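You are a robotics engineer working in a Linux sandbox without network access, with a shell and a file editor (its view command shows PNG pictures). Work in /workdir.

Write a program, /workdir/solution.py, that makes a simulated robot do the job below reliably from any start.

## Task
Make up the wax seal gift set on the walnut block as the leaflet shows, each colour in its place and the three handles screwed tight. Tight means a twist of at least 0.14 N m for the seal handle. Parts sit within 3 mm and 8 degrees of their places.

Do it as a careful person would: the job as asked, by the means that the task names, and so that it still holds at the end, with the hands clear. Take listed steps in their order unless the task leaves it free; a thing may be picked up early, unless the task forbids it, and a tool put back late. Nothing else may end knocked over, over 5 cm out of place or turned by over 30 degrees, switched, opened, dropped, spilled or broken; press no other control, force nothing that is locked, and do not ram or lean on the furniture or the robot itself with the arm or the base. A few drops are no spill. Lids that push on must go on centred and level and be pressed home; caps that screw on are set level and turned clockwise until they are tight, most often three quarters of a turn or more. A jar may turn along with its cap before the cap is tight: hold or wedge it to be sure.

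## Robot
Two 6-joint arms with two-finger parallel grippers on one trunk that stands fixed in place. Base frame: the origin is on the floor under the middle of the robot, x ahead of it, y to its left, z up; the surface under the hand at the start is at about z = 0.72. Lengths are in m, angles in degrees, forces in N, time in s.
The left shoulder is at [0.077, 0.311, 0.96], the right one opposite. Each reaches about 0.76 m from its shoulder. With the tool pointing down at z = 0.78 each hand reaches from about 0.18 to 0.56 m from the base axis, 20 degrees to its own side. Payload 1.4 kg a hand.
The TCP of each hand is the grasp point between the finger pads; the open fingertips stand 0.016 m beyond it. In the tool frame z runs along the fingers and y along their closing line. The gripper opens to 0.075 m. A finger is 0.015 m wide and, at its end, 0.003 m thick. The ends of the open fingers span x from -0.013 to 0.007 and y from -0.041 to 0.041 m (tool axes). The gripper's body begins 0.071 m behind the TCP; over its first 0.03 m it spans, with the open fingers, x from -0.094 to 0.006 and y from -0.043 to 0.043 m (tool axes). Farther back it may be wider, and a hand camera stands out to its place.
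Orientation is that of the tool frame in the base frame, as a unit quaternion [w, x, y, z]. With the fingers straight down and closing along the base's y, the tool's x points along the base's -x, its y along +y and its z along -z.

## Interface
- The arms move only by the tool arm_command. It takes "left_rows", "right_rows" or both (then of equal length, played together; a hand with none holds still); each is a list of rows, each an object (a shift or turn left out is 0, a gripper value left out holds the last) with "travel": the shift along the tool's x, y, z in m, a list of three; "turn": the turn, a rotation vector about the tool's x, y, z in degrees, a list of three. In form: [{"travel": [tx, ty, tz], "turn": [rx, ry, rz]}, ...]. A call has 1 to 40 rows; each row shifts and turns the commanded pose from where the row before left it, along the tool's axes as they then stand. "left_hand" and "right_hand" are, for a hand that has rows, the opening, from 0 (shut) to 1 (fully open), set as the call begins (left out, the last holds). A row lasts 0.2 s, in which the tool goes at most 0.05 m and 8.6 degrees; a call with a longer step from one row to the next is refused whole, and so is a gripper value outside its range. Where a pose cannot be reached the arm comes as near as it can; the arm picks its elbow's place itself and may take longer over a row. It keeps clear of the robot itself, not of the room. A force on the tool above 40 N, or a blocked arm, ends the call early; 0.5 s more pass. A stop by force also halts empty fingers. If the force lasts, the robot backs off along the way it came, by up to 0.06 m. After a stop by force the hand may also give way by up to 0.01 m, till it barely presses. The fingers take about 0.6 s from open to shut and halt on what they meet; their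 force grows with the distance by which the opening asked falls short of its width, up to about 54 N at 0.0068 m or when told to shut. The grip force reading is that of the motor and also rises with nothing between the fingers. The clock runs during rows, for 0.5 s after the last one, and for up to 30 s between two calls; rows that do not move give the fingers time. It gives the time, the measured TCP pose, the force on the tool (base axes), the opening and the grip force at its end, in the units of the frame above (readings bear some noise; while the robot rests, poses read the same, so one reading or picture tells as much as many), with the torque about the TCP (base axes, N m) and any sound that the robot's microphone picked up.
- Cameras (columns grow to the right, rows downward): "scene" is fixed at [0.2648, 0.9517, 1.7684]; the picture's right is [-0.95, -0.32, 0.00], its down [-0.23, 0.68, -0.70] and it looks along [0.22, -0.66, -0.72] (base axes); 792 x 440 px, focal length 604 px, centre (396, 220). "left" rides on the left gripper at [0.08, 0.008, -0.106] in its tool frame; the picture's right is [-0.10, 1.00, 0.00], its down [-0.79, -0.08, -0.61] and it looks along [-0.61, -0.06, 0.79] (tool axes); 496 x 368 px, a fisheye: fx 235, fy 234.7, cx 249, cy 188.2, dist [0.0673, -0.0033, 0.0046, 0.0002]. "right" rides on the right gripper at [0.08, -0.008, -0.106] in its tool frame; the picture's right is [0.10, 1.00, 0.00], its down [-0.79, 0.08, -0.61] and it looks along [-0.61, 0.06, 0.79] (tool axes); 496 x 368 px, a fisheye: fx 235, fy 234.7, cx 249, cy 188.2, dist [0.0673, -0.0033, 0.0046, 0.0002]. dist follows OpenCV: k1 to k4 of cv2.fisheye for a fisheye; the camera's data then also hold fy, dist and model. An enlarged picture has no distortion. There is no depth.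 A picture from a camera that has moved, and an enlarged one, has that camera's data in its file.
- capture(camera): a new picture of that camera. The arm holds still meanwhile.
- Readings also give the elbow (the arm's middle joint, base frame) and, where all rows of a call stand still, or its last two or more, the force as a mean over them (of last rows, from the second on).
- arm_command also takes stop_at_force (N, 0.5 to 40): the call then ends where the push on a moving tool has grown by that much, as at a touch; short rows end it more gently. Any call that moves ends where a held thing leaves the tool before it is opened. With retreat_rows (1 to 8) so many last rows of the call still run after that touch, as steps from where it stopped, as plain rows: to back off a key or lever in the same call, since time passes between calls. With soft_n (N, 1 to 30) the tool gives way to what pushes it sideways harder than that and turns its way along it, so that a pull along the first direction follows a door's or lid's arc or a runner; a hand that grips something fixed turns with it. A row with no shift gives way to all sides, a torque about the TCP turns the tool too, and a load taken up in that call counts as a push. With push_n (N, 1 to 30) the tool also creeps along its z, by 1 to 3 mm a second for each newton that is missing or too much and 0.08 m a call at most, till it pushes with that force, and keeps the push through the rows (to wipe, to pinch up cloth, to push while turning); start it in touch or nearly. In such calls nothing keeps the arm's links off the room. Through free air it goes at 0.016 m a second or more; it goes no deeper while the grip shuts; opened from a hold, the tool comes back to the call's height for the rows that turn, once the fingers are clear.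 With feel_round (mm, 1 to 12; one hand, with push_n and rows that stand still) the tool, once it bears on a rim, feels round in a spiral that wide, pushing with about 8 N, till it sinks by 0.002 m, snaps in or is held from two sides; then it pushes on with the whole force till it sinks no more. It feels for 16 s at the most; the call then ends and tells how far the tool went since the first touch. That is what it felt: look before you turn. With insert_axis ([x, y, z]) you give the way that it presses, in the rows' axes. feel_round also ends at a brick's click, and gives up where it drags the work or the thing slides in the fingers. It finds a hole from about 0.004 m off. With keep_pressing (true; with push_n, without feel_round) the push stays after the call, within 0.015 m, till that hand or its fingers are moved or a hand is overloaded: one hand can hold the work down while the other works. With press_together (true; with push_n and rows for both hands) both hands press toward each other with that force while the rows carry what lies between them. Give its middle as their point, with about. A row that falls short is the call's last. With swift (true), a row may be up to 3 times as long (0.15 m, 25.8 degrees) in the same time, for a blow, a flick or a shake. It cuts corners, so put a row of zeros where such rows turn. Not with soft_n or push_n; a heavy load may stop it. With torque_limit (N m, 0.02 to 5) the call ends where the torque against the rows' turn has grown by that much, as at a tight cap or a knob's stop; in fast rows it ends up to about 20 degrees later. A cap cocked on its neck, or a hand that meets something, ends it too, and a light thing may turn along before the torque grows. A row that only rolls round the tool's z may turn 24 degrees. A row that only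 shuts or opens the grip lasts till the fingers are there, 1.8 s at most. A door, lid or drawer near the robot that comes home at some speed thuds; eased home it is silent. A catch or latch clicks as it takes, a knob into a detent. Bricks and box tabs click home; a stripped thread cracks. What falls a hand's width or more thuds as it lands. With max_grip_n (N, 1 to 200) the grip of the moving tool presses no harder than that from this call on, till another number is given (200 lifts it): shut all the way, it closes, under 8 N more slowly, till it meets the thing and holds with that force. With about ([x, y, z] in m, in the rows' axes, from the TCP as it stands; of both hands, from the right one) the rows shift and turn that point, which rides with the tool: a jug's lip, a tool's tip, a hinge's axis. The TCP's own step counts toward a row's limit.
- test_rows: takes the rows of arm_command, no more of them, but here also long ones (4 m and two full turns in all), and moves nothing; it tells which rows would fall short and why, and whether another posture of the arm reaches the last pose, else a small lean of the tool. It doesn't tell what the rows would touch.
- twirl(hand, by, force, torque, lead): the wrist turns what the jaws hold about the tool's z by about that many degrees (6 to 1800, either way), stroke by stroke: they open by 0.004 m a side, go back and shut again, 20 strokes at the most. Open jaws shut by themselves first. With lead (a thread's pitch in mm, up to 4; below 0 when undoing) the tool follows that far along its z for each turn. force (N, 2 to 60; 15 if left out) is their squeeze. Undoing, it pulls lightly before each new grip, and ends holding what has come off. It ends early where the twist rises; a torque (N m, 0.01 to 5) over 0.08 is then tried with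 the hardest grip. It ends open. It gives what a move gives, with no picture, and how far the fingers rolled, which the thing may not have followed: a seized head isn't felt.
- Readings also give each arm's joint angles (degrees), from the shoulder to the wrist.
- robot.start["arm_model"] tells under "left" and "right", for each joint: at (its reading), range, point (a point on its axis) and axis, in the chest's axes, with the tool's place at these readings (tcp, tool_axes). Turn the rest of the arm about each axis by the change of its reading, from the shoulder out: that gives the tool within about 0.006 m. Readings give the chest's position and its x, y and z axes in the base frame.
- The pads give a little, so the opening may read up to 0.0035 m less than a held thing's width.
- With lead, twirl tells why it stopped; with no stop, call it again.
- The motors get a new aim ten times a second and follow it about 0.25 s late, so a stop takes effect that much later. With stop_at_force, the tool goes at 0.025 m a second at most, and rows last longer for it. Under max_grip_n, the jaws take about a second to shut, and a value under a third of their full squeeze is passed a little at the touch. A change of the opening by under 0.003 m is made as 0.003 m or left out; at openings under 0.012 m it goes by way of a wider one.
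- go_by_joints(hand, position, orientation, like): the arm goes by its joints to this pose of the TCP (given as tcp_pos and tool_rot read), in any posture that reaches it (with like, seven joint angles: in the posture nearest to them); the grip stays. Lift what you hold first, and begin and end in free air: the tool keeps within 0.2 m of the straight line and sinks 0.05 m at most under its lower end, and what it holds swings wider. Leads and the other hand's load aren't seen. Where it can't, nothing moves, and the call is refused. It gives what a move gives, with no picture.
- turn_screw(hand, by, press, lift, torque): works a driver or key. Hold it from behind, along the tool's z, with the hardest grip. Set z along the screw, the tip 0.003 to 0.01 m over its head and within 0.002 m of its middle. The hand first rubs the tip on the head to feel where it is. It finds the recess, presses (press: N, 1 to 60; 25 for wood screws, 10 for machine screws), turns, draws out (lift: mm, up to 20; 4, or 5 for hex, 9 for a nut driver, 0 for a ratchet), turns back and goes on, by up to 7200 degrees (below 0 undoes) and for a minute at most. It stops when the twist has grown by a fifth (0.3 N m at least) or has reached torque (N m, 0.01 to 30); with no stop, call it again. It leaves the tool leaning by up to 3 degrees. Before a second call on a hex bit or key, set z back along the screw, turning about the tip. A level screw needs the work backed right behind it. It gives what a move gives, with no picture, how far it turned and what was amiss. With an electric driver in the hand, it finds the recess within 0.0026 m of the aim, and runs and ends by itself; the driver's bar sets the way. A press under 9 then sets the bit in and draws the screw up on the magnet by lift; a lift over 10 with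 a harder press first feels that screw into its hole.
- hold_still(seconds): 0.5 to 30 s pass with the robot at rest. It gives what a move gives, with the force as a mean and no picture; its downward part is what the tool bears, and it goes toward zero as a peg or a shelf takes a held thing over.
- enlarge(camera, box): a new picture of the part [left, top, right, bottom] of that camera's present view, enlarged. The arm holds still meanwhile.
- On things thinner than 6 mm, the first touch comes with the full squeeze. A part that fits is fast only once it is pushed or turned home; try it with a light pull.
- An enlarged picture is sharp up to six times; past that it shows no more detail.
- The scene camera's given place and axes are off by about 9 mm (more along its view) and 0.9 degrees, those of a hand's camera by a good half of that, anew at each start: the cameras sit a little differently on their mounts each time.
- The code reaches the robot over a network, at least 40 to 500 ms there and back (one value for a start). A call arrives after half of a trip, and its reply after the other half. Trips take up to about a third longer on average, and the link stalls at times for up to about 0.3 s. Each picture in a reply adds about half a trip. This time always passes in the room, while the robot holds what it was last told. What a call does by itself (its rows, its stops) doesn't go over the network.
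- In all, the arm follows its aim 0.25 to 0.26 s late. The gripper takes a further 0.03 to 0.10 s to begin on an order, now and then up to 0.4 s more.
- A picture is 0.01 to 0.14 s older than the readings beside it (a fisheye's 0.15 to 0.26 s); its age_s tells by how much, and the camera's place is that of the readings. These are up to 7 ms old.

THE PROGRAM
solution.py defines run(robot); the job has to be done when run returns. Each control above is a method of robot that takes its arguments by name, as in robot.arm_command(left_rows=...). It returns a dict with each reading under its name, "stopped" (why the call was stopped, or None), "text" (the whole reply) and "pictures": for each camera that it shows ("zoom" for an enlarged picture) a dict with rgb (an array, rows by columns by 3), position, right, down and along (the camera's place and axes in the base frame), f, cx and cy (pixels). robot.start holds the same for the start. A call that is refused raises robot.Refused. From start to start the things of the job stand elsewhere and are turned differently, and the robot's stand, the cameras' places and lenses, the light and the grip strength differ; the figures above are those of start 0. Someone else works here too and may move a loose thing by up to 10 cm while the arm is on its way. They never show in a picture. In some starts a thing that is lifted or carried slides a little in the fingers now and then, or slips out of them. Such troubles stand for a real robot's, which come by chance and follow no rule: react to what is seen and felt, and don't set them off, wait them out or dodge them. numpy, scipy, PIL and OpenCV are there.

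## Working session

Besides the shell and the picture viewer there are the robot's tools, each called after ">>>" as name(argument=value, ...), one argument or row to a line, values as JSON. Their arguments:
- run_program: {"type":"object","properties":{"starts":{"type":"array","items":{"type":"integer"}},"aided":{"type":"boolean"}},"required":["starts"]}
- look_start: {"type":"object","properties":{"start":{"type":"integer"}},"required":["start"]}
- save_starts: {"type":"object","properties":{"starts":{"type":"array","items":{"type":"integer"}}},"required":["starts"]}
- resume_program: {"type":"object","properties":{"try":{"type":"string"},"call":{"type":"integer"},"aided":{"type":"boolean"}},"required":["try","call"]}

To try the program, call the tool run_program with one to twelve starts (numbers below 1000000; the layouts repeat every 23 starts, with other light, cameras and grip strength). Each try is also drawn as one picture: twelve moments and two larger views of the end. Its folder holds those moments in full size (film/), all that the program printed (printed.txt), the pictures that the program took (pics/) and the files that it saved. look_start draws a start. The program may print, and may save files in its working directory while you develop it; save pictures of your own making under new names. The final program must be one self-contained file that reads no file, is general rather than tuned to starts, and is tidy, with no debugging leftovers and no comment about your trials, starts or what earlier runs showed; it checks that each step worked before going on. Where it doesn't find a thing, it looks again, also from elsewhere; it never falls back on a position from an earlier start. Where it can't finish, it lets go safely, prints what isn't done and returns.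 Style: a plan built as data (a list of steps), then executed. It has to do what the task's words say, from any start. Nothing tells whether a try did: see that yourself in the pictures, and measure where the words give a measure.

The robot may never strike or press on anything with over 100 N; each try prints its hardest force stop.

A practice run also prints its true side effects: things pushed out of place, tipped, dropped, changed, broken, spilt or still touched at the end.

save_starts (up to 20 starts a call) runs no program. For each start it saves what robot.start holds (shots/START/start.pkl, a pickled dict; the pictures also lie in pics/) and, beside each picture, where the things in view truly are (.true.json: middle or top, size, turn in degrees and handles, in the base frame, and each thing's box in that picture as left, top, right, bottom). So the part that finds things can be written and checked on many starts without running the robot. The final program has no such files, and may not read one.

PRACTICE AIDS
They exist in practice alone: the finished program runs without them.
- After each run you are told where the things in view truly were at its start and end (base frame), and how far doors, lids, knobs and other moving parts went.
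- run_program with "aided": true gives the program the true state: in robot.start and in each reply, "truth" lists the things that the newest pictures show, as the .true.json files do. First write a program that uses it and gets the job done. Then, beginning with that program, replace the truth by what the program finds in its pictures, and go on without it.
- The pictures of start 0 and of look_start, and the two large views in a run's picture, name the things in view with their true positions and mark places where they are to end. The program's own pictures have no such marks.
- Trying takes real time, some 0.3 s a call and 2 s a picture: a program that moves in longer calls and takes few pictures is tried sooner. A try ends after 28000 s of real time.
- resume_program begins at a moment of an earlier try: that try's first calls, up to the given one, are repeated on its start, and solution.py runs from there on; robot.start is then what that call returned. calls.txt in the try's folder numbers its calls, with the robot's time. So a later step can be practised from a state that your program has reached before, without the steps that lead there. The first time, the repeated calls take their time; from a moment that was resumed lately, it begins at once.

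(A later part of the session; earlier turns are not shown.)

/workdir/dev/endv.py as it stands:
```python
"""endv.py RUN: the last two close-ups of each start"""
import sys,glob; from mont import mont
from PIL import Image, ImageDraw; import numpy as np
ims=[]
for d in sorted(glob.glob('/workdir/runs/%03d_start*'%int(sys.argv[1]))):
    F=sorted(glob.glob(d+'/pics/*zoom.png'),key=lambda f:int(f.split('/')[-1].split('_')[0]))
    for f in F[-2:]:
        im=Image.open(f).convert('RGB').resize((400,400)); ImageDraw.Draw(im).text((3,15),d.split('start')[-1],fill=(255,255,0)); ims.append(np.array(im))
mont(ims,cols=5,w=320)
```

View /tmp/m.png

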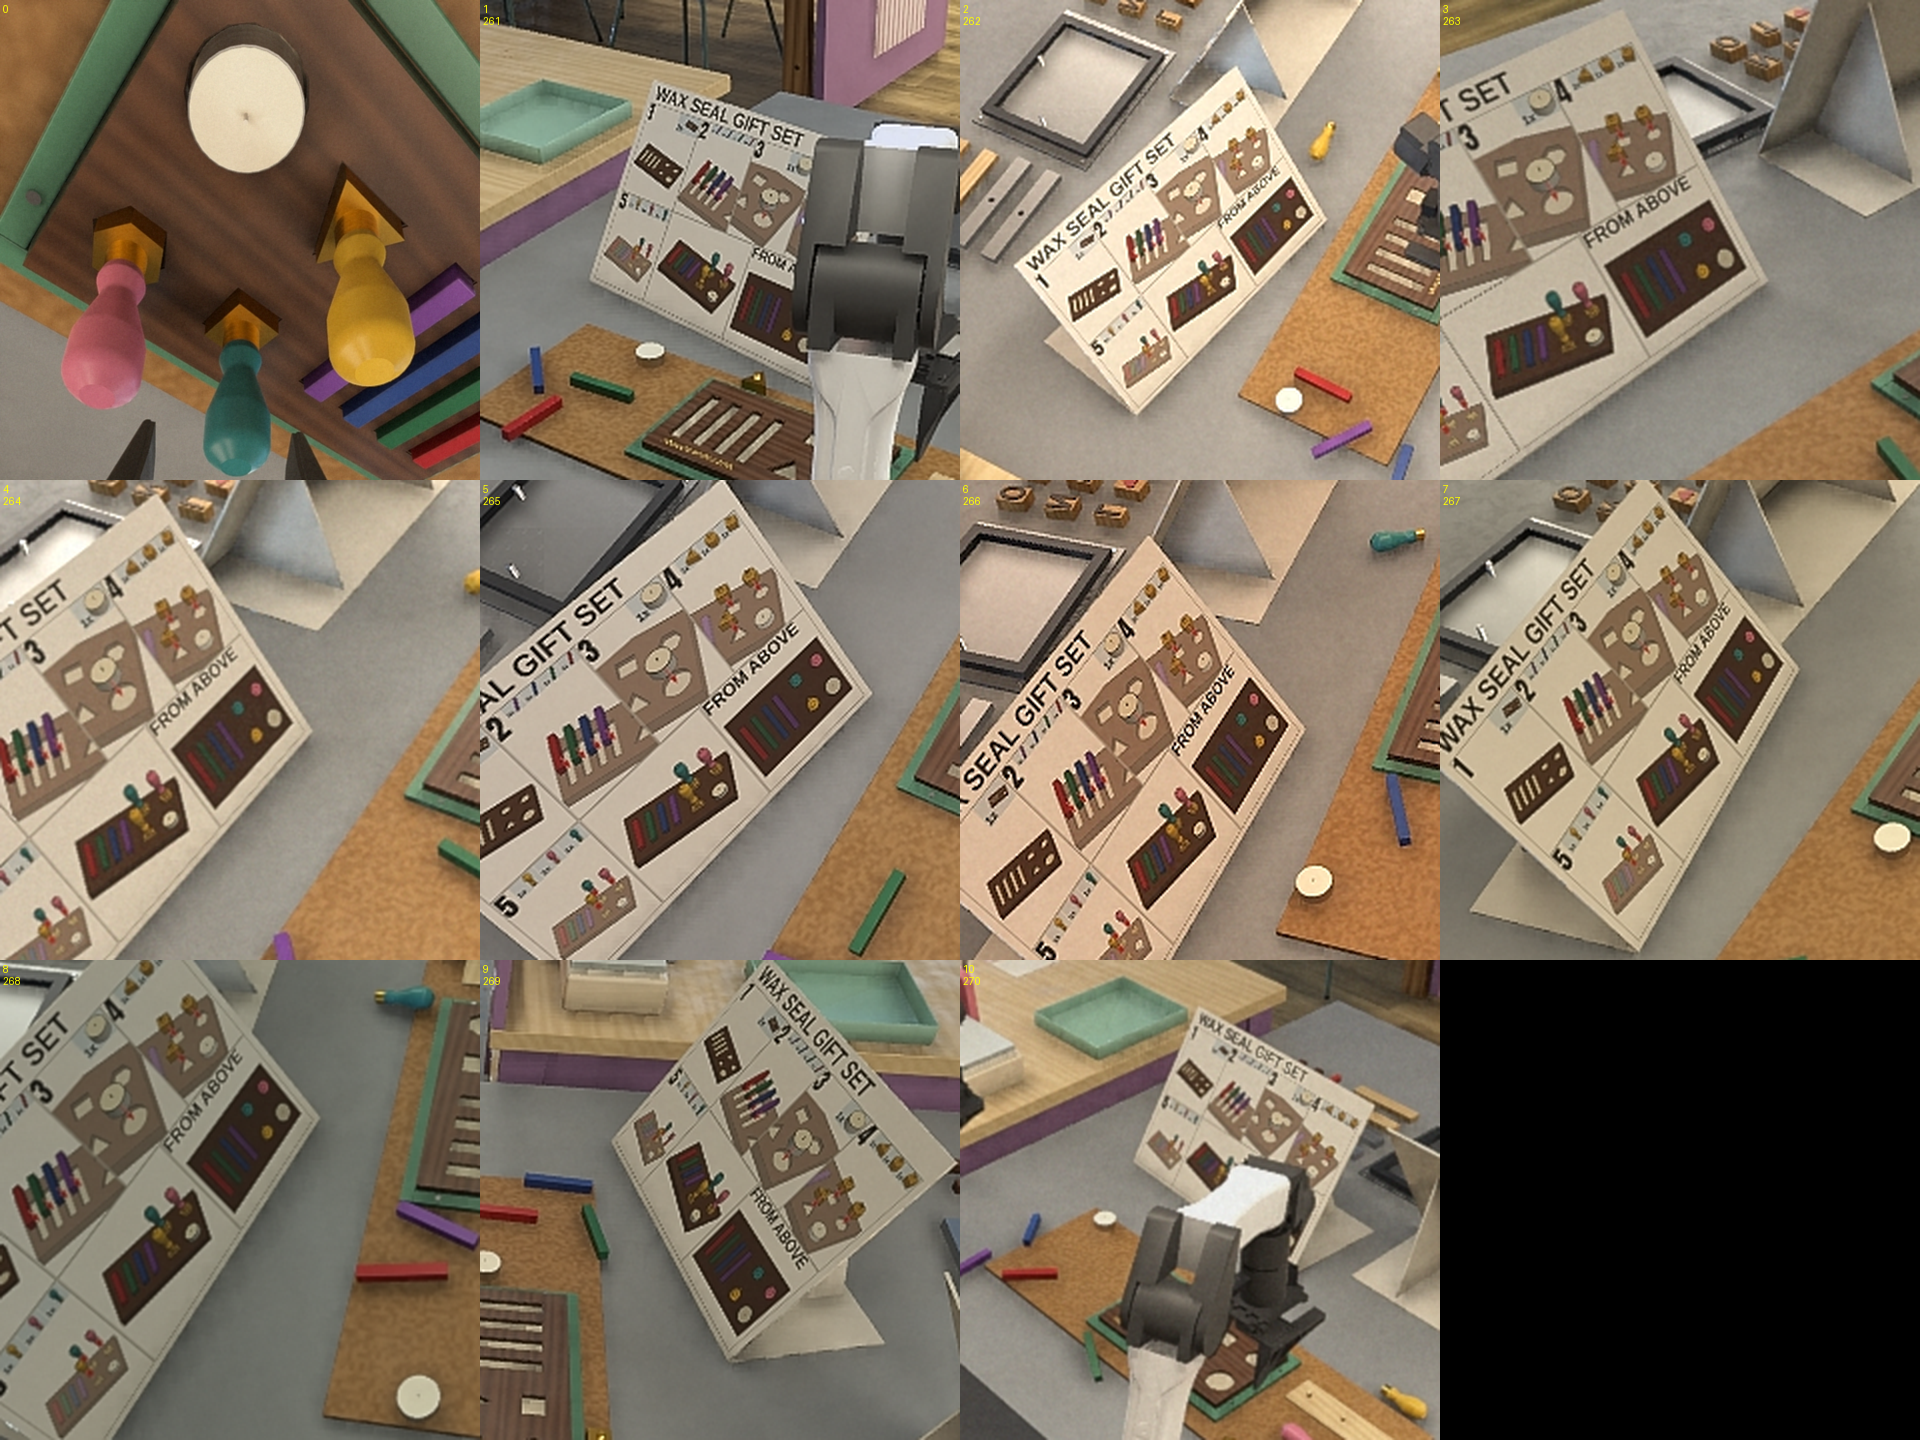

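>>> run_program(
  starts=[271,272,273,274,275,276,277,278,280,281],
)

```text
start 271: the program ran to its end; ended at 2074 s after 1016 calls; force stops 0; side effects: none; picture: runs/052_start271/film.png
truly, at the start (base frame, m): square seal die middle [0.381, 0.0, 0.736], turned -7.0 degrees; hexagonal seal die middle [0.65, -0.05, 0.732], turned -88.0 degrees; triangular seal die middle [0.649, -0.263, 0.732], turned 56.0 degrees; sealing wax stick middle [0.377, 0.298, 0.727], turned -9.0 degrees; sealing wax stick middle [0.465, 0.265, 0.736], turned -94.0 degrees; sealing wax stick middle [0.452, 0.453, 0.735], turned 146.0 degrees; sealing wax stick middle [0.504, 0.348, 0.736], turned 150.0 degrees; tea light middle [0.61, 0.314, 0.737], turned -49.0 degrees; seal handle middle [0.516, -0.241, 0.745], turned 177.0 degrees; seal handle middle [0.429, -0.134, 0.741], turned -162.0 degrees; seal handle middle [0.524, -0.199, 0.743], turned 168.0 degrees; folded blue t-shirt middle [0.29, -0.697, 0.751], turned -89.0 degrees; round stamp middle [0.46, -0.62, 0.736], turned -90.0 degrees; folded blue t-shirt middle [0.294, -0.704, 0.73], turned -91.0 degrees; walnut gift block middle [0.515, 0.075, 0.738], turned -90.0 degrees; seal set kit board middle [0.515, 0.075, 0.732], turned -90.0 degrees
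truly, at the end (base frame, m): square seal die middle [0.553, 0.035, 0.753], turned -3.0 degrees; hexagonal seal die middle [0.553, -0.025, 0.753], turned -95.0 degrees; triangular seal die middle [0.482, 0.031, 0.753], turned 148.0 degrees; sealing wax stick middle [0.517, 0.18, 0.748], turned -90.0 degrees; sealing wax stick middle [0.517, 0.15, 0.748], turned -90.0 degrees; sealing wax stick middle [0.516, 0.119, 0.748], turned 90.0 degrees; sealing wax stick middle [0.518, 0.09, 0.748], turned 90.0 degrees; tea light middle [0.481, -0.023, 0.749], turned -105.0 degrees; seal handle middle [0.553, 0.035, 0.795], turned -138.0 degrees; seal handle middle [0.553, -0.025, 0.795], turned -139.0 degrees; seal handle middle [0.485, 0.035, 0.795], turned 160.0 degrees; round stamp middle [0.46, -0.62, 0.736], turned -90.0 degrees; folded blue t-shirt middle [0.29, -0.697, 0.751], turned -89.0 degrees; folded blue t-shirt middle [0.294, -0.704, 0.73], turned -91.0 degrees
Setback on the way to the square die in the square pocket: the square die has slipped
Setback on the way to the square die in the square pocket: the fingers have missed the square die
Setback on the way to the square die in the square pocket: the fingers have missed the square die

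start 272: the program ran to its end; ended at 1946 s after 1014 calls; force stops 0; side effects: none; picture: runs/052_start272/film.png
truly, at the start (base frame, m): square seal die middle [0.429, -0.091, 0.732], turned -104.0 degrees; hexagonal seal die middle [0.683, -0.186, 0.741], turned -75.0 degrees; triangular seal die middle [0.477, -0.23, 0.741], turned -89.0 degrees; sealing wax stick middle [0.605, 0.468, 0.733], turned 164.0 degrees; sealing wax stick middle [0.551, 0.271, 0.736], turned 77.0 degrees; sealing wax stick middle [0.548, 0.457, 0.735], turned 174.0 degrees; sealing wax stick middle [0.572, 0.333, 0.736], turned 88.0 degrees; tea light middle [0.637, 0.275, 0.737], turned 20.0 degrees; seal handle middle [0.577, -0.123, 0.745], turned -141.0 degrees; seal handle middle [0.392, 0.048, 0.732], turned 22.0 degrees; seal handle middle [0.488, -0.303, 0.736], turned -51.0 degrees; walnut gift block middle [0.565, 0.075, 0.738], turned -90.0 degrees; seal set kit board middle [0.565, 0.075, 0.732], turned -90.0 degrees
truly, at the end (base frame, m): square seal die middle [0.603, 0.034, 0.753], turned -93.0 degrees; hexagonal seal die middle [0.603, -0.026, 0.753], turned -34.0 degrees; triangular seal die middle [0.54, 0.034, 0.753], turned -92.0 degrees; sealing wax stick middle [0.567, 0.18, 0.748], turned 90.0 degrees; sealing wax stick middle [0.567, 0.15, 0.748], turned 90.0 degrees; sealing wax stick middle [0.568, 0.119, 0.748], turned 90.0 degrees; sealing wax stick middle [0.568, 0.09, 0.748], turned 90.0 degrees; tea light middle [0.532, -0.024, 0.749], turned -35.0 degrees; seal handle middle [0.603, 0.034, 0.795], turned -94.0 degrees; seal handle middle [0.603, -0.026, 0.795], turned -173.0 degrees; seal handle middle [0.535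, 0.034, 0.795], turned -124.0 degrees; folded blue t-shirt middle [0.34, -0.697, 0.751], turned -89.0 degrees; folded blue t-shirt middle [0.344, -0.704, 0.73], turned -91.0 degrees; round stamp middle [0.51, -0.62, 0.736], turned -90.0 degrees
truly, parts that move: embossing roller carrier plate slides from 0 (shut) to 250 (open) mm: 0 at the start, 0 to 0 on the way, 0 at the end

start 273: the program ran to its end; ended at 1754 s after 900 calls; force stops 0; side effects: none; picture: runs/052_start273/film.png
truly, at the start (base frame, m): square seal die middle [0.379, -0.369, 0.732], turned 26.0 degrees; hexagonal seal die middle [0.386, -0.127, 0.738], turned 125.0 degrees; triangular seal die middle [0.525, -0.136, 0.741], turned 180.0 degrees; sealing wax stick middle [0.599, 0.271, 0.736], turned -126.0 degrees; sealing wax stick middle [0.401, 0.157, 0.736], turned -9.0 degrees; sealing wax stick middle [0.399, 0.327, 0.736], turned 70.0 degrees; sealing wax stick middle [0.485, 0.269, 0.736], turned 87.0 degrees; tea light middle [0.398, 0.414, 0.728], turned -69.0 degrees; seal handle middle [0.645, -0.144, 0.738], turned -24.0 degrees; seal handle middle [0.365, -0.282, 0.732], turned 172.0 degrees; seal handle middle [0.602, -0.224, 0.741], turned 24.0 degrees; walnut gift block middle [0.515, 0.025, 0.738], turned -90.0 degrees; seal set kit board middle [0.515, 0.025, 0.732], turned -90.0 degrees
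truly, at the end (base frame, m): square seal die middle [0.553, -0.014, 0.753], turned -3.0 degrees; hexagonal seal die middle [0.553, -0.074, 0.753], turned 25.0 degrees; triangular seal die middle [0.49, -0.014, 0.753], turned -92.0 degrees; sealing wax stick middle [0.517, 0.131, 0.748], turned -90.0 degrees; sealing wax stick middle [0.518, 0.101, 0.748], turned 90.0 degrees; sealing wax stick middle [0.517, 0.071, 0.748], turned 90.0 degrees; sealing wax stick middle [0.517, 0.042, 0.748], turned 90.0 degrees; tea light middle [0.481, -0.072, 0.749], turned 129.0 degrees; seal handle middle [0.553, -0.014, 0.795], turned -120.0 degrees; seal handle middle [0.553, -0.074, 0.795], turned 104.0 degrees; seal handle middle [0.485, -0.014, 0.795], turned 111.0 degrees; round stamp middle [0.46, -0.67, 0.736], turned -90.0 degrees; folded blue t-shirt middle [0.29, -0.747, 0.751], turned -89.0 degrees; folded blue t-shirt middle [0.294, -0.754, 0.73], turned -91.0 degrees

start 274: the program ran to its end; ended at 1560 s after 949 calls; force stops 0; side effects: none; picture: runs/052_start274/film.png
truly, at the start (base frame, m): square seal die middle [0.379, -0.146, 0.736], turned -85.0 degrees; hexagonal seal die middle [0.645, -0.264, 0.738], turned -84.0 degrees; triangular seal die middle [0.509, -0.373, 0.741], turned 92.0 degrees; sealing wax stick middle [0.377, 0.215, 0.734], turned 123.0 degrees; sealing wax stick middle [0.418, 0.313, 0.727], turned 89.0 degrees; sealing wax stick middle [0.549, 0.169, 0.736], turned 7.0 degrees; sealing wax stick middle [0.384, -0.054, 0.734], turned -25.0 degrees; tea light middle [0.38, 0.026, 0.733], turned -3.0 degrees; seal handle middle [0.336, -0.343, 0.732], turned -10.0 degrees; seal handle middle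 [0.531, -0.251, 0.744], turned -119.0 degrees; seal handle middle [0.632, -0.118, 0.743], turned -54.0 degrees; walnut gift block middle [0.515, -0.075, 0.738], turned -90.0 degrees; seal set kit board middle [0.515, -0.075, 0.732], turned -90.0 degrees
truly, at the end (base frame, m): square seal die middle [0.552, -0.115, 0.753], turned -3.0 degrees; hexagonal seal die middle [0.551, -0.175, 0.753], turned -155.0 degrees; triangular seal die middle [0.481, -0.119, 0.753], turned 148.0 degrees; sealing wax stick middle [0.515, 0.03, 0.748], turned 90.0 degrees; sealing wax stick middle [0.516, 0.001, 0.748], turned 90.0 degrees; sealing wax stick middle [0.517, -0.03, 0.748], turned 90.0 degrees; sealing wax stick middle [0.517, -0.06, 0.748], turned 90.0 degrees; tea light middle [0.48, -0.171, 0.749], turned -65.0 degrees; seal handle middle [0.552, -0.115, 0.795], turned -178.0 degrees; seal handle middle [0.551, -0.175, 0.795], turned -151.0 degrees; seal handle middle [0.484, -0.114, 0.795], turned -81.0 degrees; round stamp middle [0.46, -0.77, 0.736], turned -90.0 degrees; folded blue t-shirt middle [0.29, -0.847, 0.751], turned -89.0 degrees
truly, parts that move: embossing roller carrier plate slides from 0 (shut) to 250 (open) mm: 0 at the start, 0 to 0 on the way, 0 at the end

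start 275: the program ran to its end; ended at 1580 s after 919 calls; force stops 0; side effects: none; picture: runs/052_start275/film.png
truly, at the start (base frame, m): square seal die middle [0.644, -0.204, 0.739], turned 54.0 degrees; hexagonal seal die middle [0.65, -0.374, 0.737], turned 77.0 degrees; triangular seal die middle [0.372, -0.284, 0.734], turned 46.0 degrees; sealing wax stick middle [0.457, 0.232, 0.736], turned -33.0 degrees; sealing wax stick middle [0.538, 0.226, 0.736], turned -23.0 degrees; sealing wax stick middle [0.452, 0.354, 0.727], turned 88.0 degrees; sealing wax stick middle [0.381, 0.069, 0.734], turned -132.0 degrees; tea light middle [0.609, 0.295, 0.737], turned 23.0 degrees; seal handle middle [0.489, -0.251, 0.741], turned 176.0 degrees; seal handle middle [0.386, -0.173, 0.736], turned -177.0 degrees; seal handle middle [0.309, -0.096, 0.732], turned -158.0 degrees; walnut gift block middle [0.515, -0.025, 0.738], turned -90.0 degrees; seal set kit board middle [0.515, -0.025, 0.732], turned -90.0 degrees
truly, at the end (base frame, m): square seal die middle [0.552, -0.064, 0.753], turned 87.0 degrees; hexagonal seal die middle [0.552, -0.124, 0.753], turned 145.0 degrees; triangular seal die middle [0.481, -0.068, 0.753], turned 148.0 degrees; sealing wax stick middle [0.516, 0.08, 0.748], turned -90.0 degrees; sealing wax stick middle [0.516, 0.051, 0.748], turned -90.0 degrees; sealing wax stick middle [0.517, 0.021, 0.748], turned 90.0 degrees; sealing wax stick middle [0.517, -0.009, 0.748], turned 90.0 degrees; tea light middle [0.48, -0.122, 0.749], turned 18.0 degrees; seal handle middle [0.552, -0.064, 0.795], turned -107.0 degrees; seal handle middle [0.552, -0.124, 0.795], turned -137.0 degrees; seal handle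 middle [0.484, -0.064, 0.795], turned 107.0 degrees; round stamp middle [0.46, -0.72, 0.736], turned -90.0 degrees; folded blue t-shirt middle [0.29, -0.797, 0.751], turned -89.0 degrees; folded blue t-shirt middle [0.294, -0.804, 0.73], turned -91.0 degrees
truly, parts that move: embossing roller carrier plate slides from 0 (shut) to 250 (open) mm: 0 at the start, 0 to 0 on the way, 0 at the end
Setback on the way to the square die in the square pocket: the fingers have missed the square die
Setback on the way to the square die in the square pocket: the fingers have missed the square die

start 276: the program ran to its end; ended at 1911 s after 984 calls; force stops 0; side effects: none; picture: runs/052_start276/film.png
truly, at the start (base frame, m): square seal die middle [0.613, -0.254, 0.741], turned 72.0 degrees; hexagonal seal die middle [0.413, -0.155, 0.741], turned 159.0 degrees; triangular seal die middle [0.627, -0.07, 0.741], turned -99.0 degrees; sealing wax stick middle [0.577, 0.241, 0.736], turned 92.0 degrees; sealing wax stick middle [0.608, 0.33, 0.736], turned 32.0 degrees; sealing wax stick middle [0.516, 0.423, 0.726], turned -143.0 degrees; sealing wax stick middle [0.456, 0.225, 0.736], turned -112.0 degrees; tea light middle [0.399, 0.154, 0.737], turned -70.0 degrees; seal handle middle [0.459, -0.295, 0.741], turned -10.0 degrees; seal handle middle [0.646, -0.311, 0.736], turned 4.0 degrees; seal handle middle [0.503, -0.213, 0.743], turned -177.0 degrees; folded blue t-shirt middle [0.29, -0.747, 0.751], turned -89.0 degrees; folded blue t-shirt middle [0.294, -0.754, 0.73], turned -91.0 degrees; round stamp middle [0.46, -0.67, 0.736], turned -90.0 degrees
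truly, at the end (base frame, m): square seal die middle [0.553, -0.016, 0.753], turned 87.0 degrees; hexagonal seal die middle [0.553, -0.076, 0.753], turned 85.0 degrees; triangular seal die middle [0.49, -0.016, 0.753], turned -92.0 degrees; sealing wax stick middle [0.517, 0.129, 0.748], turned 90.0 degrees; sealing wax stick middle [0.517, 0.099, 0.748], turned 90.0 degrees; sealing wax stick middle [0.517, 0.069, 0.748], turned -90.0 degrees; sealing wax stick middle [0.517, 0.039, 0.748], turned -90.0 degrees; tea light middle [0.481, -0.074, 0.749], turned -60.0 degrees; seal handle middle [0.553, -0.016, 0.795], turned 178.0 degrees; seal handle middle [0.553, -0.076, 0.795], turned -163.0 degrees; seal handle middle [0.485, -0.016, 0.795], turned -166.0 degrees; round stamp middle [0.46, -0.67, 0.736], turned -90.0 degrees; folded blue t-shirt middle [0.29, -0.747, 0.751], turned -89.0 degrees; folded blue t-shirt middle [0.294, -0.754, 0.73], turned -91.0 degrees

start 277: the program ran to its end; ended at 1653 s after 981 calls; force stops 0; side effects: none; picture: runs/052_start277/film.png
truly, at the start (base frame, m): square seal die middle [0.631, -0.363, 0.732], turned 136.0 degrees; hexagonal seal die middle [0.61, -0.279, 0.741], turned 50.0 degrees; triangular seal die middle [0.489, -0.151, 0.741], turned 179.0 degrees; sealing wax stick middle [0.498, 0.31, 0.736], turned -87.0 degrees; sealing wax stick middle [0.562, 0.378, 0.736], turned -173.0 degrees; sealing wax stick middle [0.442, 0.223, 0.736], turned -170.0 degrees; sealing wax stick middle [0.378, 0.399, 0.727], turned -4.0 degrees; tea light middle [0.546, 0.237, 0.737], turned 45.0 degrees; seal handle middle [0.389, -0.137, 0.738], turned 148.0 degrees; seal handle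 middle [0.377, -0.281, 0.734], turned -155.0 degrees; seal handle middle [0.499, -0.348, 0.738], turned -130.0 degrees; folded blue t-shirt middle [0.29, -0.747, 0.751], turned -89.0 degrees; round stamp middle [0.46, -0.67, 0.736], turned -90.0 degrees; walnut gift block middle [0.515, 0.025, 0.738], turned -90.0 degrees; seal set kit board middle [0.515, 0.025, 0.732], turned -90.0 degrees; folded blue t-shirt middle [0.294, -0.754, 0.73], turned -91.0 degrees
truly, at the end (base frame, m): square seal die middle [0.553, -0.014, 0.753], turned 177.0 degrees; hexagonal seal die middle [0.553, -0.074, 0.753], turned 86.0 degrees; triangular seal die middle [0.49, -0.014, 0.753], turned -92.0 degrees; sealing wax stick middle [0.517, 0.132, 0.748], turned -90.0 degrees; sealing wax stick middle [0.518, 0.101, 0.748], turned -90.0 degrees; sealing wax stick middle [0.517, 0.071, 0.748], turned -90.0 degrees; sealing wax stick middle [0.518, 0.042, 0.748], turned -90.0 degrees; tea light middle [0.481, -0.073, 0.749], turned -3.0 degrees; seal handle middle [0.553, -0.014, 0.795], turned -163.0 degrees; seal handle middle [0.553, -0.074, 0.795], turned -121.0 degrees; seal handle middle [0.485, -0.014, 0.795], turned -97.0 degrees; round stamp middle [0.46, -0.67, 0.736], turned -90.0 degrees; folded blue t-shirt middle [0.29, -0.747, 0.751], turned -89.0 degrees; folded blue t-shirt middle [0.294, -0.754, 0.73], turned -91.0 degrees
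Setback on the way to the teal handle tight on the square die: the teal handle does not go in
Setback on the way to the tea light and the dies checked: not in place: square die
Setback on the way to the square die in the square pocket: the square die has slipped

start 278: the program ran to its end; ended at 1724 s after 914 calls; force stops 0; side effects: none; picture: runs/052_start278/film.png
truly, at the start (base frame, m): square seal die middle [0.562, -0.317, 0.732], turned 47.0 degrees; hexagonal seal die middle [0.378, 0.039, 0.732], turned 120.0 degrees; triangular seal die middle [0.404, -0.108, 0.741], turned -34.0 degrees; sealing wax stick middle [0.571, 0.436, 0.736], turned -179.0 degrees; sealing wax stick middle [0.522, 0.311, 0.736], turned -4.0 degrees; sealing wax stick middle [0.633, 0.368, 0.736], turned 178.0 degrees; sealing wax stick middle [0.595, 0.267, 0.736], turned 59.0 degrees; tea light middle [0.453, 0.321, 0.737], turned 14.0 degrees; seal handle middle [0.662, -0.19, 0.735], turned 126.0 degrees; seal handle middle [0.648, -0.296, 0.738], turned -75.0 degrees; seal handle middle [0.441, -0.217, 0.741], turned -113.0 degrees; folded blue t-shirt middle [0.29, -0.697, 0.751], turned -89.0 degrees; folded blue t-shirt middle [0.294, -0.704, 0.73], turned -91.0 degrees; round stamp middle [0.46, -0.62, 0.736], turned -90.0 degrees
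truly, at the end (base frame, m): square seal die middle [0.553, 0.035, 0.753], turned 87.0 degrees; hexagonal seal die middle [0.553, -0.025, 0.753], turned 85.0 degrees; triangular seal die middle [0.49, 0.035, 0.753], turned -92.0 degrees; sealing wax stick middle [0.518, 0.18, 0.748], turned 90.0 degrees; sealing wax stick middle [0.517, 0.15, 0.748], turned -90.0 degrees; sealing wax stick middle [0.517, 0.12, 0.748], turned 90.0 degrees; sealing wax stick middle [0.518, 0.09, 0.748], turned 90.0 degrees; tea light middle [0.481, -0.024, 0.749], turned -127.0 degrees; seal handle middle [0.553, 0.035, 0.795], turned 141.0 degrees; seal handle middle [0.553, -0.025, 0.795], turned -105.0 degrees; seal handle middle [0.485, 0.035, 0.795], turned -79.0 degrees; round stamp middle [0.46, -0.62, 0.736], turned -90.0 degrees; folded blue t-shirt middle [0.29, -0.697, 0.751], turned -89.0 degrees; folded blue t-shirt middle [0.294, -0.704, 0.73], turned -91.0 degrees
Setback on the way to the blue stick in slot 3: the blue stick is held awkwardly

start 280: the program ran to its end; ended at 1818 s after 1009 calls; force stops 0; side effects: none; picture: runs/052_start280/film.png
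truly, at the start (base frame, m): square seal die middle [0.482, -0.426, 0.741], turned 67.0 degrees; hexagonal seal die middle [0.446, -0.282, 0.741], turned 125.0 degrees; triangular seal die middle [0.377, -0.157, 0.732], turned 87.0 degrees; sealing wax stick middle [0.371, 0.113, 0.726], turned -5.0 degrees; sealing wax stick middle [0.49, 0.132, 0.736], turned 83.0 degrees; sealing wax stick middle [0.627, 0.231, 0.736], turned -16.0 degrees; sealing wax stick middle [0.427, 0.31, 0.727], turned 95.0 degrees; tea light middle [0.531, 0.318, 0.728], turned -30.0 degrees; seal handle middle [0.663, -0.263, 0.732], turned 16.0 degrees; seal handle middle [0.289, -0.133, 0.732], turned 43.0 degrees; seal handle middle [0.54, -0.317, 0.747], turned -76.0 degrees; walnut gift block middle [0.515, -0.075, 0.738], turned -90.0 degrees; folded blue t-shirt middle [0.29, -0.847, 0.751], turned -89.0 degrees; seal set kit board middle [0.515, -0.075, 0.732], turned -90.0 degrees; round stamp middle [0.46, -0.77, 0.736], turned -90.0 degrees; folded blue t-shirt middle [0.294, -0.854, 0.73], turned -91.0 degrees
truly, at the end (base frame, m): square seal die middle [0.551, -0.115, 0.753], turned 87.0 degrees; hexagonal seal die middle [0.551, -0.174, 0.753], turned -155.0 degrees; triangular seal die middle [0.481, -0.11, 0.753], turned 28.0 degrees; sealing wax stick middle [0.517, 0.031, 0.748], turned -90.0 degrees; sealing wax stick middle [0.517, 0.001, 0.748], turned 90.0 degrees; sealing wax stick middle [0.517, -0.029, 0.748], turned -90.0 degrees; sealing wax stick middle [0.516, -0.059, 0.748], turned 89.0 degrees; tea light middle [0.479, -0.173, 0.749], turned 98.0 degrees; seal handle middle [0.551, -0.115, 0.795], turned 133.0 degrees; seal handle middle [0.551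, -0.174, 0.795], turned -86.0 degrees; seal handle middle [0.483, -0.114, 0.795], turned -10.0 degrees; round stamp middle [0.46, -0.77, 0.736], turned -90.0 degrees; folded blue t-shirt middle [0.29, -0.847, 0.751], turned -89.0 degrees
truly, parts that move: embossing roller carrier plate slides from 0 (shut) to 250 (open) mm: 0 at the start, 0 to 0 on the way, 0 at the end
Setback on the way to the yellow handle tight on the triangular die: the yellow handle does not show on its die

start 281: the program ran to its end; ended at 1543 s after 874 calls; force stops 0; side effects: none; picture: runs/052_start281/film.png
truly, at the start (base frame, m): square seal die middle [0.628, -0.286, 0.741], turned -38.0 degrees; hexagonal seal die middle [0.614, -0.364, 0.741], turned -111.0 degrees; triangular seal die middle [0.509, -0.332, 0.741], turned 164.0 degrees; sealing wax stick middle [0.46, 0.315, 0.727], turned -84.0 degrees; sealing wax stick middle [0.594, 0.301, 0.735], turned -53.0 degrees; sealing wax stick middle [0.426, 0.079, 0.736], turned -87.0 degrees; sealing wax stick middle [0.492, 0.213, 0.736], turned -29.0 degrees; tea light middle [0.376, 0.186, 0.728], turned -57.0 degrees; seal handle middle [0.602, -0.296, 0.741], turned -161.0 degrees; seal handle middle [0.389, -0.306, 0.738], turned 119.0 degrees; seal handle middle [0.464, -0.417, 0.741], turned -104.0 degrees; walnut gift block middle [0.515, -0.075, 0.738], turned -90.0 degrees; seal set kit board middle [0.515, -0.075, 0.732], turned -90.0 degrees; embossing roller carrier plate middle [0.66, 0.715, 0.865], slid to 0.0 (shut 0.0, open 0.25)
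truly, at the end (base frame, m): square seal die middle [0.552, -0.114, 0.753], turned -3.0 degrees; hexagonal seal die middle [0.552, -0.174, 0.753], turned -95.0 degrees; triangular seal die middle [0.489, -0.114, 0.753], turned -92.0 degrees; sealing wax stick middle [0.517, 0.032, 0.748], turned -90.0 degrees; sealing wax stick middle [0.517, 0.001, 0.748], turned -90.0 degrees; sealing wax stick middle [0.517, -0.029, 0.748], turned -90.0 degrees; sealing wax stick middle [0.516, -0.058, 0.748], turned -90.0 degrees; tea light middle [0.481, -0.173, 0.749], turned 171.0 degrees; seal handle middle [0.552, -0.114, 0.795], turned 15.0 degrees; seal handle middle [0.552, -0.174, 0.795], turned -137.0 degrees; seal handle middle [0.484, -0.114, 0.795], turned -108.0 degrees; round stamp middle [0.46, -0.77, 0.736], turned -90.0 degrees
truly, parts that move: embossing roller carrier plate slides from 0 (shut) to 250 (open) mm: 0 at the start, 0 to 0 on the way, 0 at the end
```

```bash
cd /workdir; cmp solution.py dev/old/final051.py && echo same; wc solution.py; cd dev; OMP_NUM_THREADS=1 python3 endv.py 52; ls /tmp/m.png
```

```text
same
  1971  13005 100613 solution.py
/tmp/m.png
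```

View /tmp/m.png

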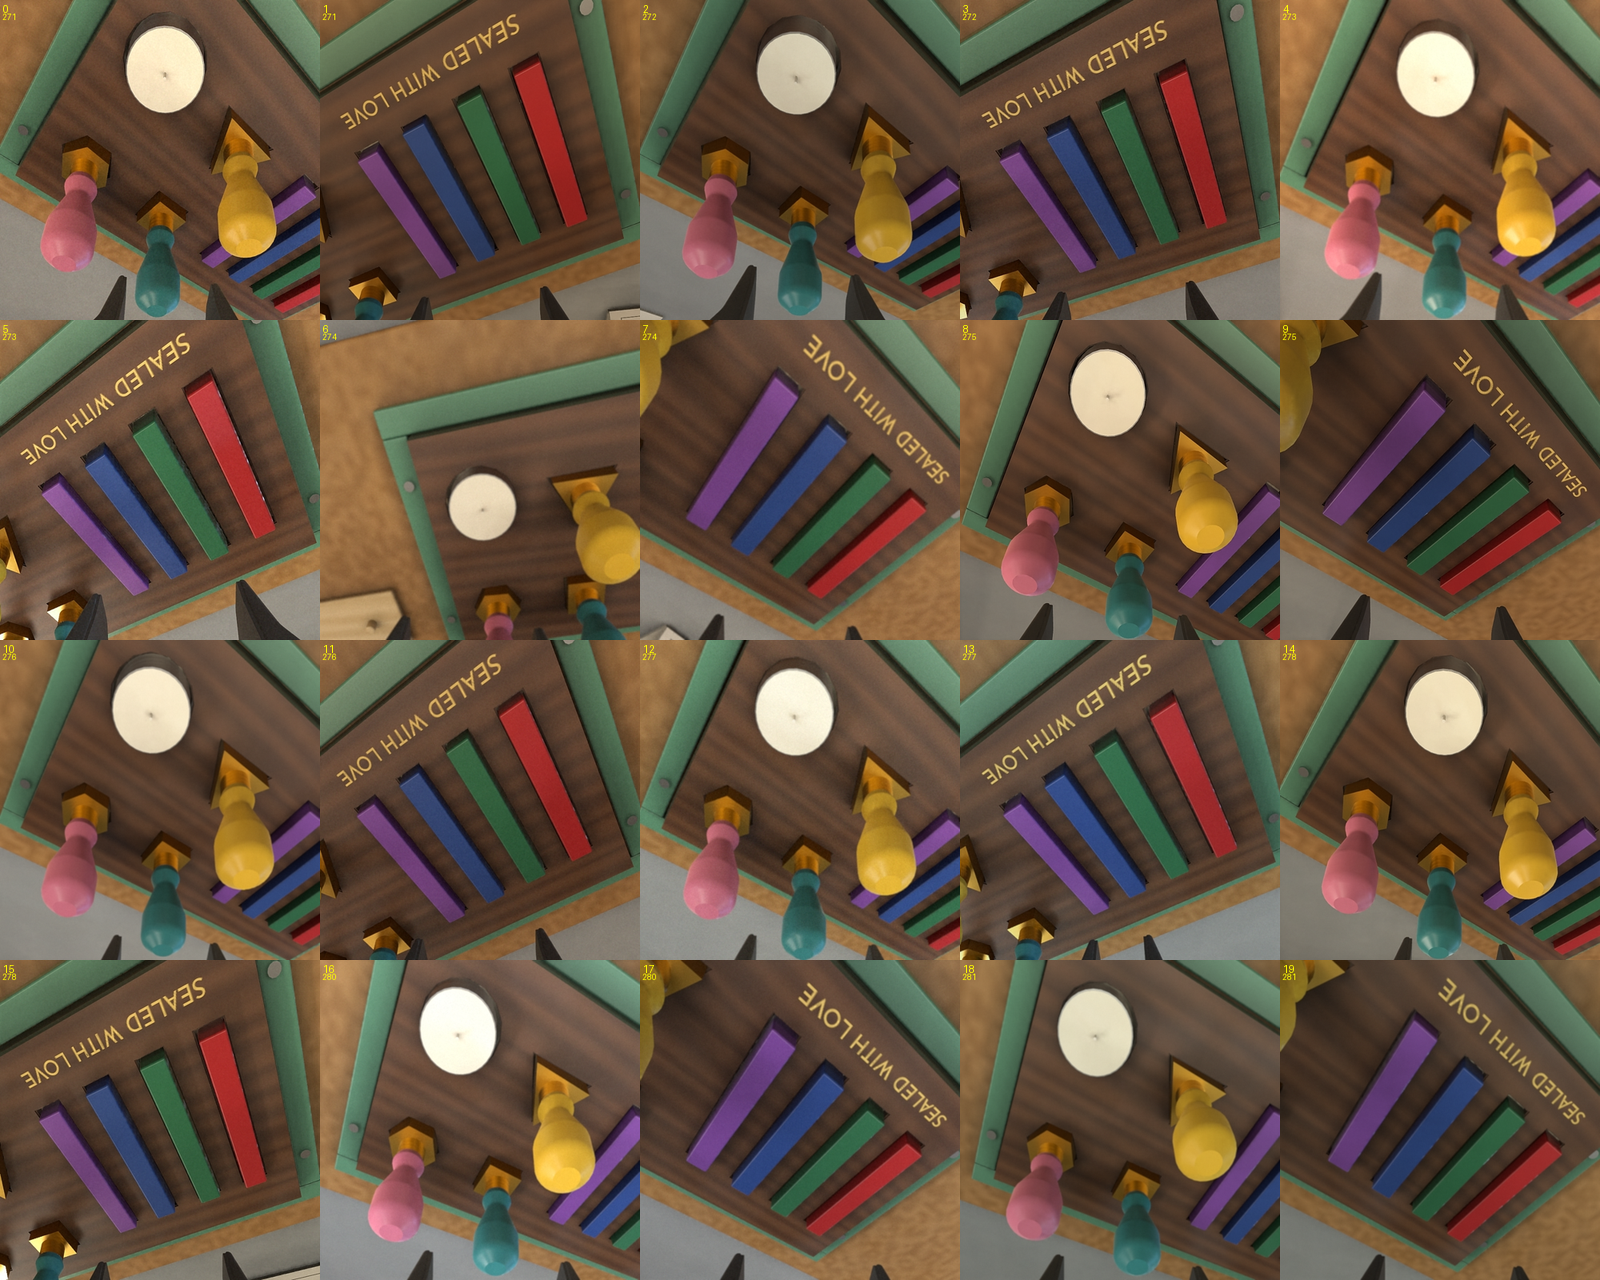

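```bash
cd /workdir; ls; ls -d */*052* 2>/dev/null | head -20; cat dev/endv.py; cat dev/fp.py
```

```text
dev
pics
runs
shots
solution.py
start0
runs/052_start271
runs/052_start272
runs/052_start273
runs/052_start274
runs/052_start275
runs/052_start276
runs/052_start277
runs/052_start278
runs/052_start280
runs/052_start281
"""endv.py RUN: the last two close-ups of each start"""
import sys,glob; from mont import mont
from PIL import Image, ImageDraw; import numpy as np
ims=[]
for d in sorted(glob.glob('/workdir/runs/%03d_start*'%int(sys.argv[1]))):
    F=sorted(glob.glob(d+'/pics/*zoom.png'),key=lambda f:int(f.split('/')[-1].split('_')[0]))
    for f in F[-2:]:
        im=Image.open(f).convert('RGB').resize((400,400)); ImageDraw.Draw(im).text((3,15),d.split('start')[-1],fill=(255,255,0)); ims.append(np.array(im))
mont(ims,cols=5,w=320)
"""fp.py RUN START lo hi [cols w]: pictures of a final-build run by call number"""
import sys,glob; from mont import mont
from PIL import Image, ImageDraw; import numpy as np
d='/workdir/runs/%03d_start%s'%(int(sys.argv[1]),sys.argv[2]); lo,hi=int(sys.argv[3]),int(sys.argv[4])
C=[int(l.split()[0]) for l in open(d+'/calls.txt') if 'enlarge' in l]
F=sorted(glob.glob(d+'/pics/*zoom.png'),key=lambda f:int(f.split('/')[-1].split('_')[0])); ims=[]
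for c,f in zip(C[::-1],F[::-1]):
    if lo<=c<=hi:
        im=Image.open(f).convert('RGB').resize((520,520)); ImageDraw.Draw(im).text((3,15),str(c),fill=(255,0,0)); ims.append(np.array(im))
print(len(C),len(F),len(ims)); mont(ims[::-1],cols=int(sys.argv[5]) if len(sys.argv)>5 else 5,w=int(sys.argv[6]) if len(sys.argv)>6 else None)
```

```bash
cd /workdir/runs/052_start277; ls; cat printed.txt; wc -l calls.txt; grep -n -i -E "twirl" calls.txt | head -40; cat ../052_start280/printed.txt
```

```text
calls.txt
film
film.png
pics
printed.txt
solution.py
Setback on the way to the teal handle tight on the square die: the teal handle does not go in
Setback on the way to the tea light and the dies checked: not in place: square die
Setback on the way to the square die in the square pocket: the square die has slipped
981 calls.txt
Setback on the way to the yellow handle tight on the triangular die: the yellow handle does not show on its die
```

```bash
cd /workdir/runs/052_start277; cut -c1-170 calls.txt | sed -n 1,12p; ls film; ls pics | wc -l
```

```text
1 4.0 s arm_command
2 4.7 s arm_command
3 6.5 s arm_command
4 7.3 s arm_command
5 7.3 s enlarge
6 11.8 s arm_command
7 12.6 s arm_command
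8 13.3 s arm_command
9 13.4 s enlarge
10 17.9 s arm_command
11 18.7 s arm_command
12 18.7 s enlarge
00_0s.png
01_49s.png
02_104s.png
03_151s.png
04_250s.png
05_389s.png
06_600s.png
07_786s.png
08_969s.png
09_1138s.png
10_1405s.png
11_1653s.png
378
```

```bash
cd /workdir/runs/052_start277; grep -v -E "arm_command|enlarge" calls.txt | head -60; awk '{c[$4]++} END{for(k in c)print k,c[k]}' calls.txt; awk 'NR>1{d=$2-p; if(d>8) print $0, d} {p=$2}' calls.txt | head -80
```

```text
arm_command 795
enlarge 186
183 280.7 s arm_command 8.4
352 495.7 s arm_command 8.4
371 525.0 s arm_command 8.8
376 540.0 s arm_command 12
836 1381.9 s arm_command 8.4
```

View /workdir/runs/052_start277/film.png

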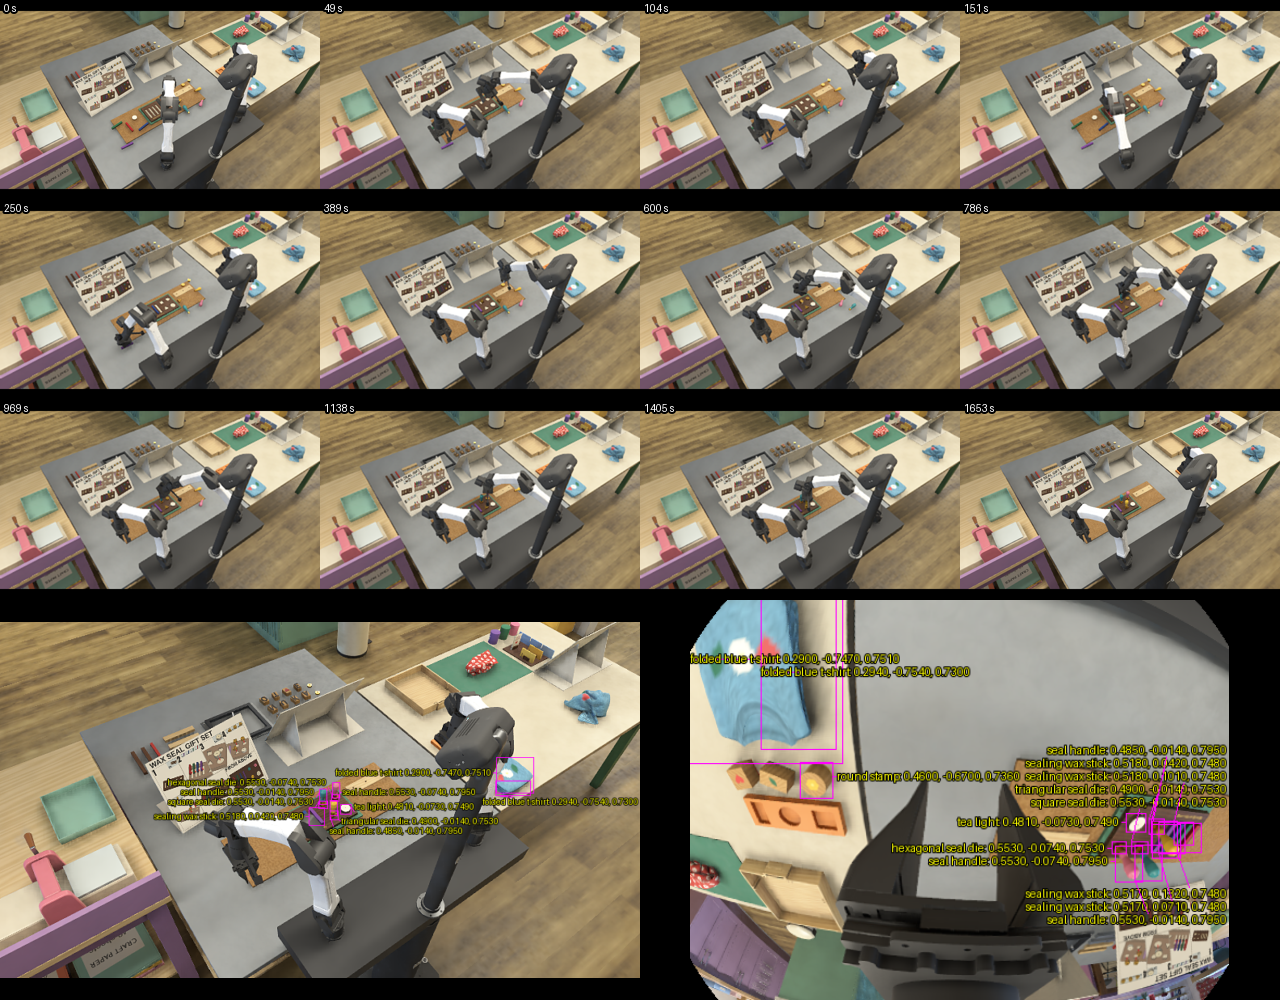

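```bash
cd /workdir/runs/052_start277; awk '$2>760 && $2<1200 && $4=="enlarge"{printf "%s(%s) ",$1,$2}' calls.txt; echo; cd /workdir/dev; lo=$(awk '$2>800{print $1; exit}' ../runs/052_start277/calls.txt); hi=$(awk '$2>1130{print $1; exit}' ../runs/052_start277/calls.txt); echo $lo $hi; OMP_NUM_THREADS=1 python3 fp.py 52 277 $lo $hi 7 240
```

```text
522(761.8) 529(779.0) 536(796.2) 544(814.0) 551(830.9) 558(848.2) 566(865.9) 573(882.7) 587(906.0) 600(928.5) 615(952.5) 630(976.4) 639(992.9) 646(1004.4) 652(1013.7) 655(1019.8) 663(1029.0) 667(1037.8) 670(1040.3) 673(1043.5) 679(1056.7) 682(1059.4) 685(1064.8) 688(1070.3) 693(1081.7) 700(1101.2) 707(1120.5) 715(1140.8) 722(1160.4) 729(1179.9) 736(1199.5) 
537 710
186 186 24
```

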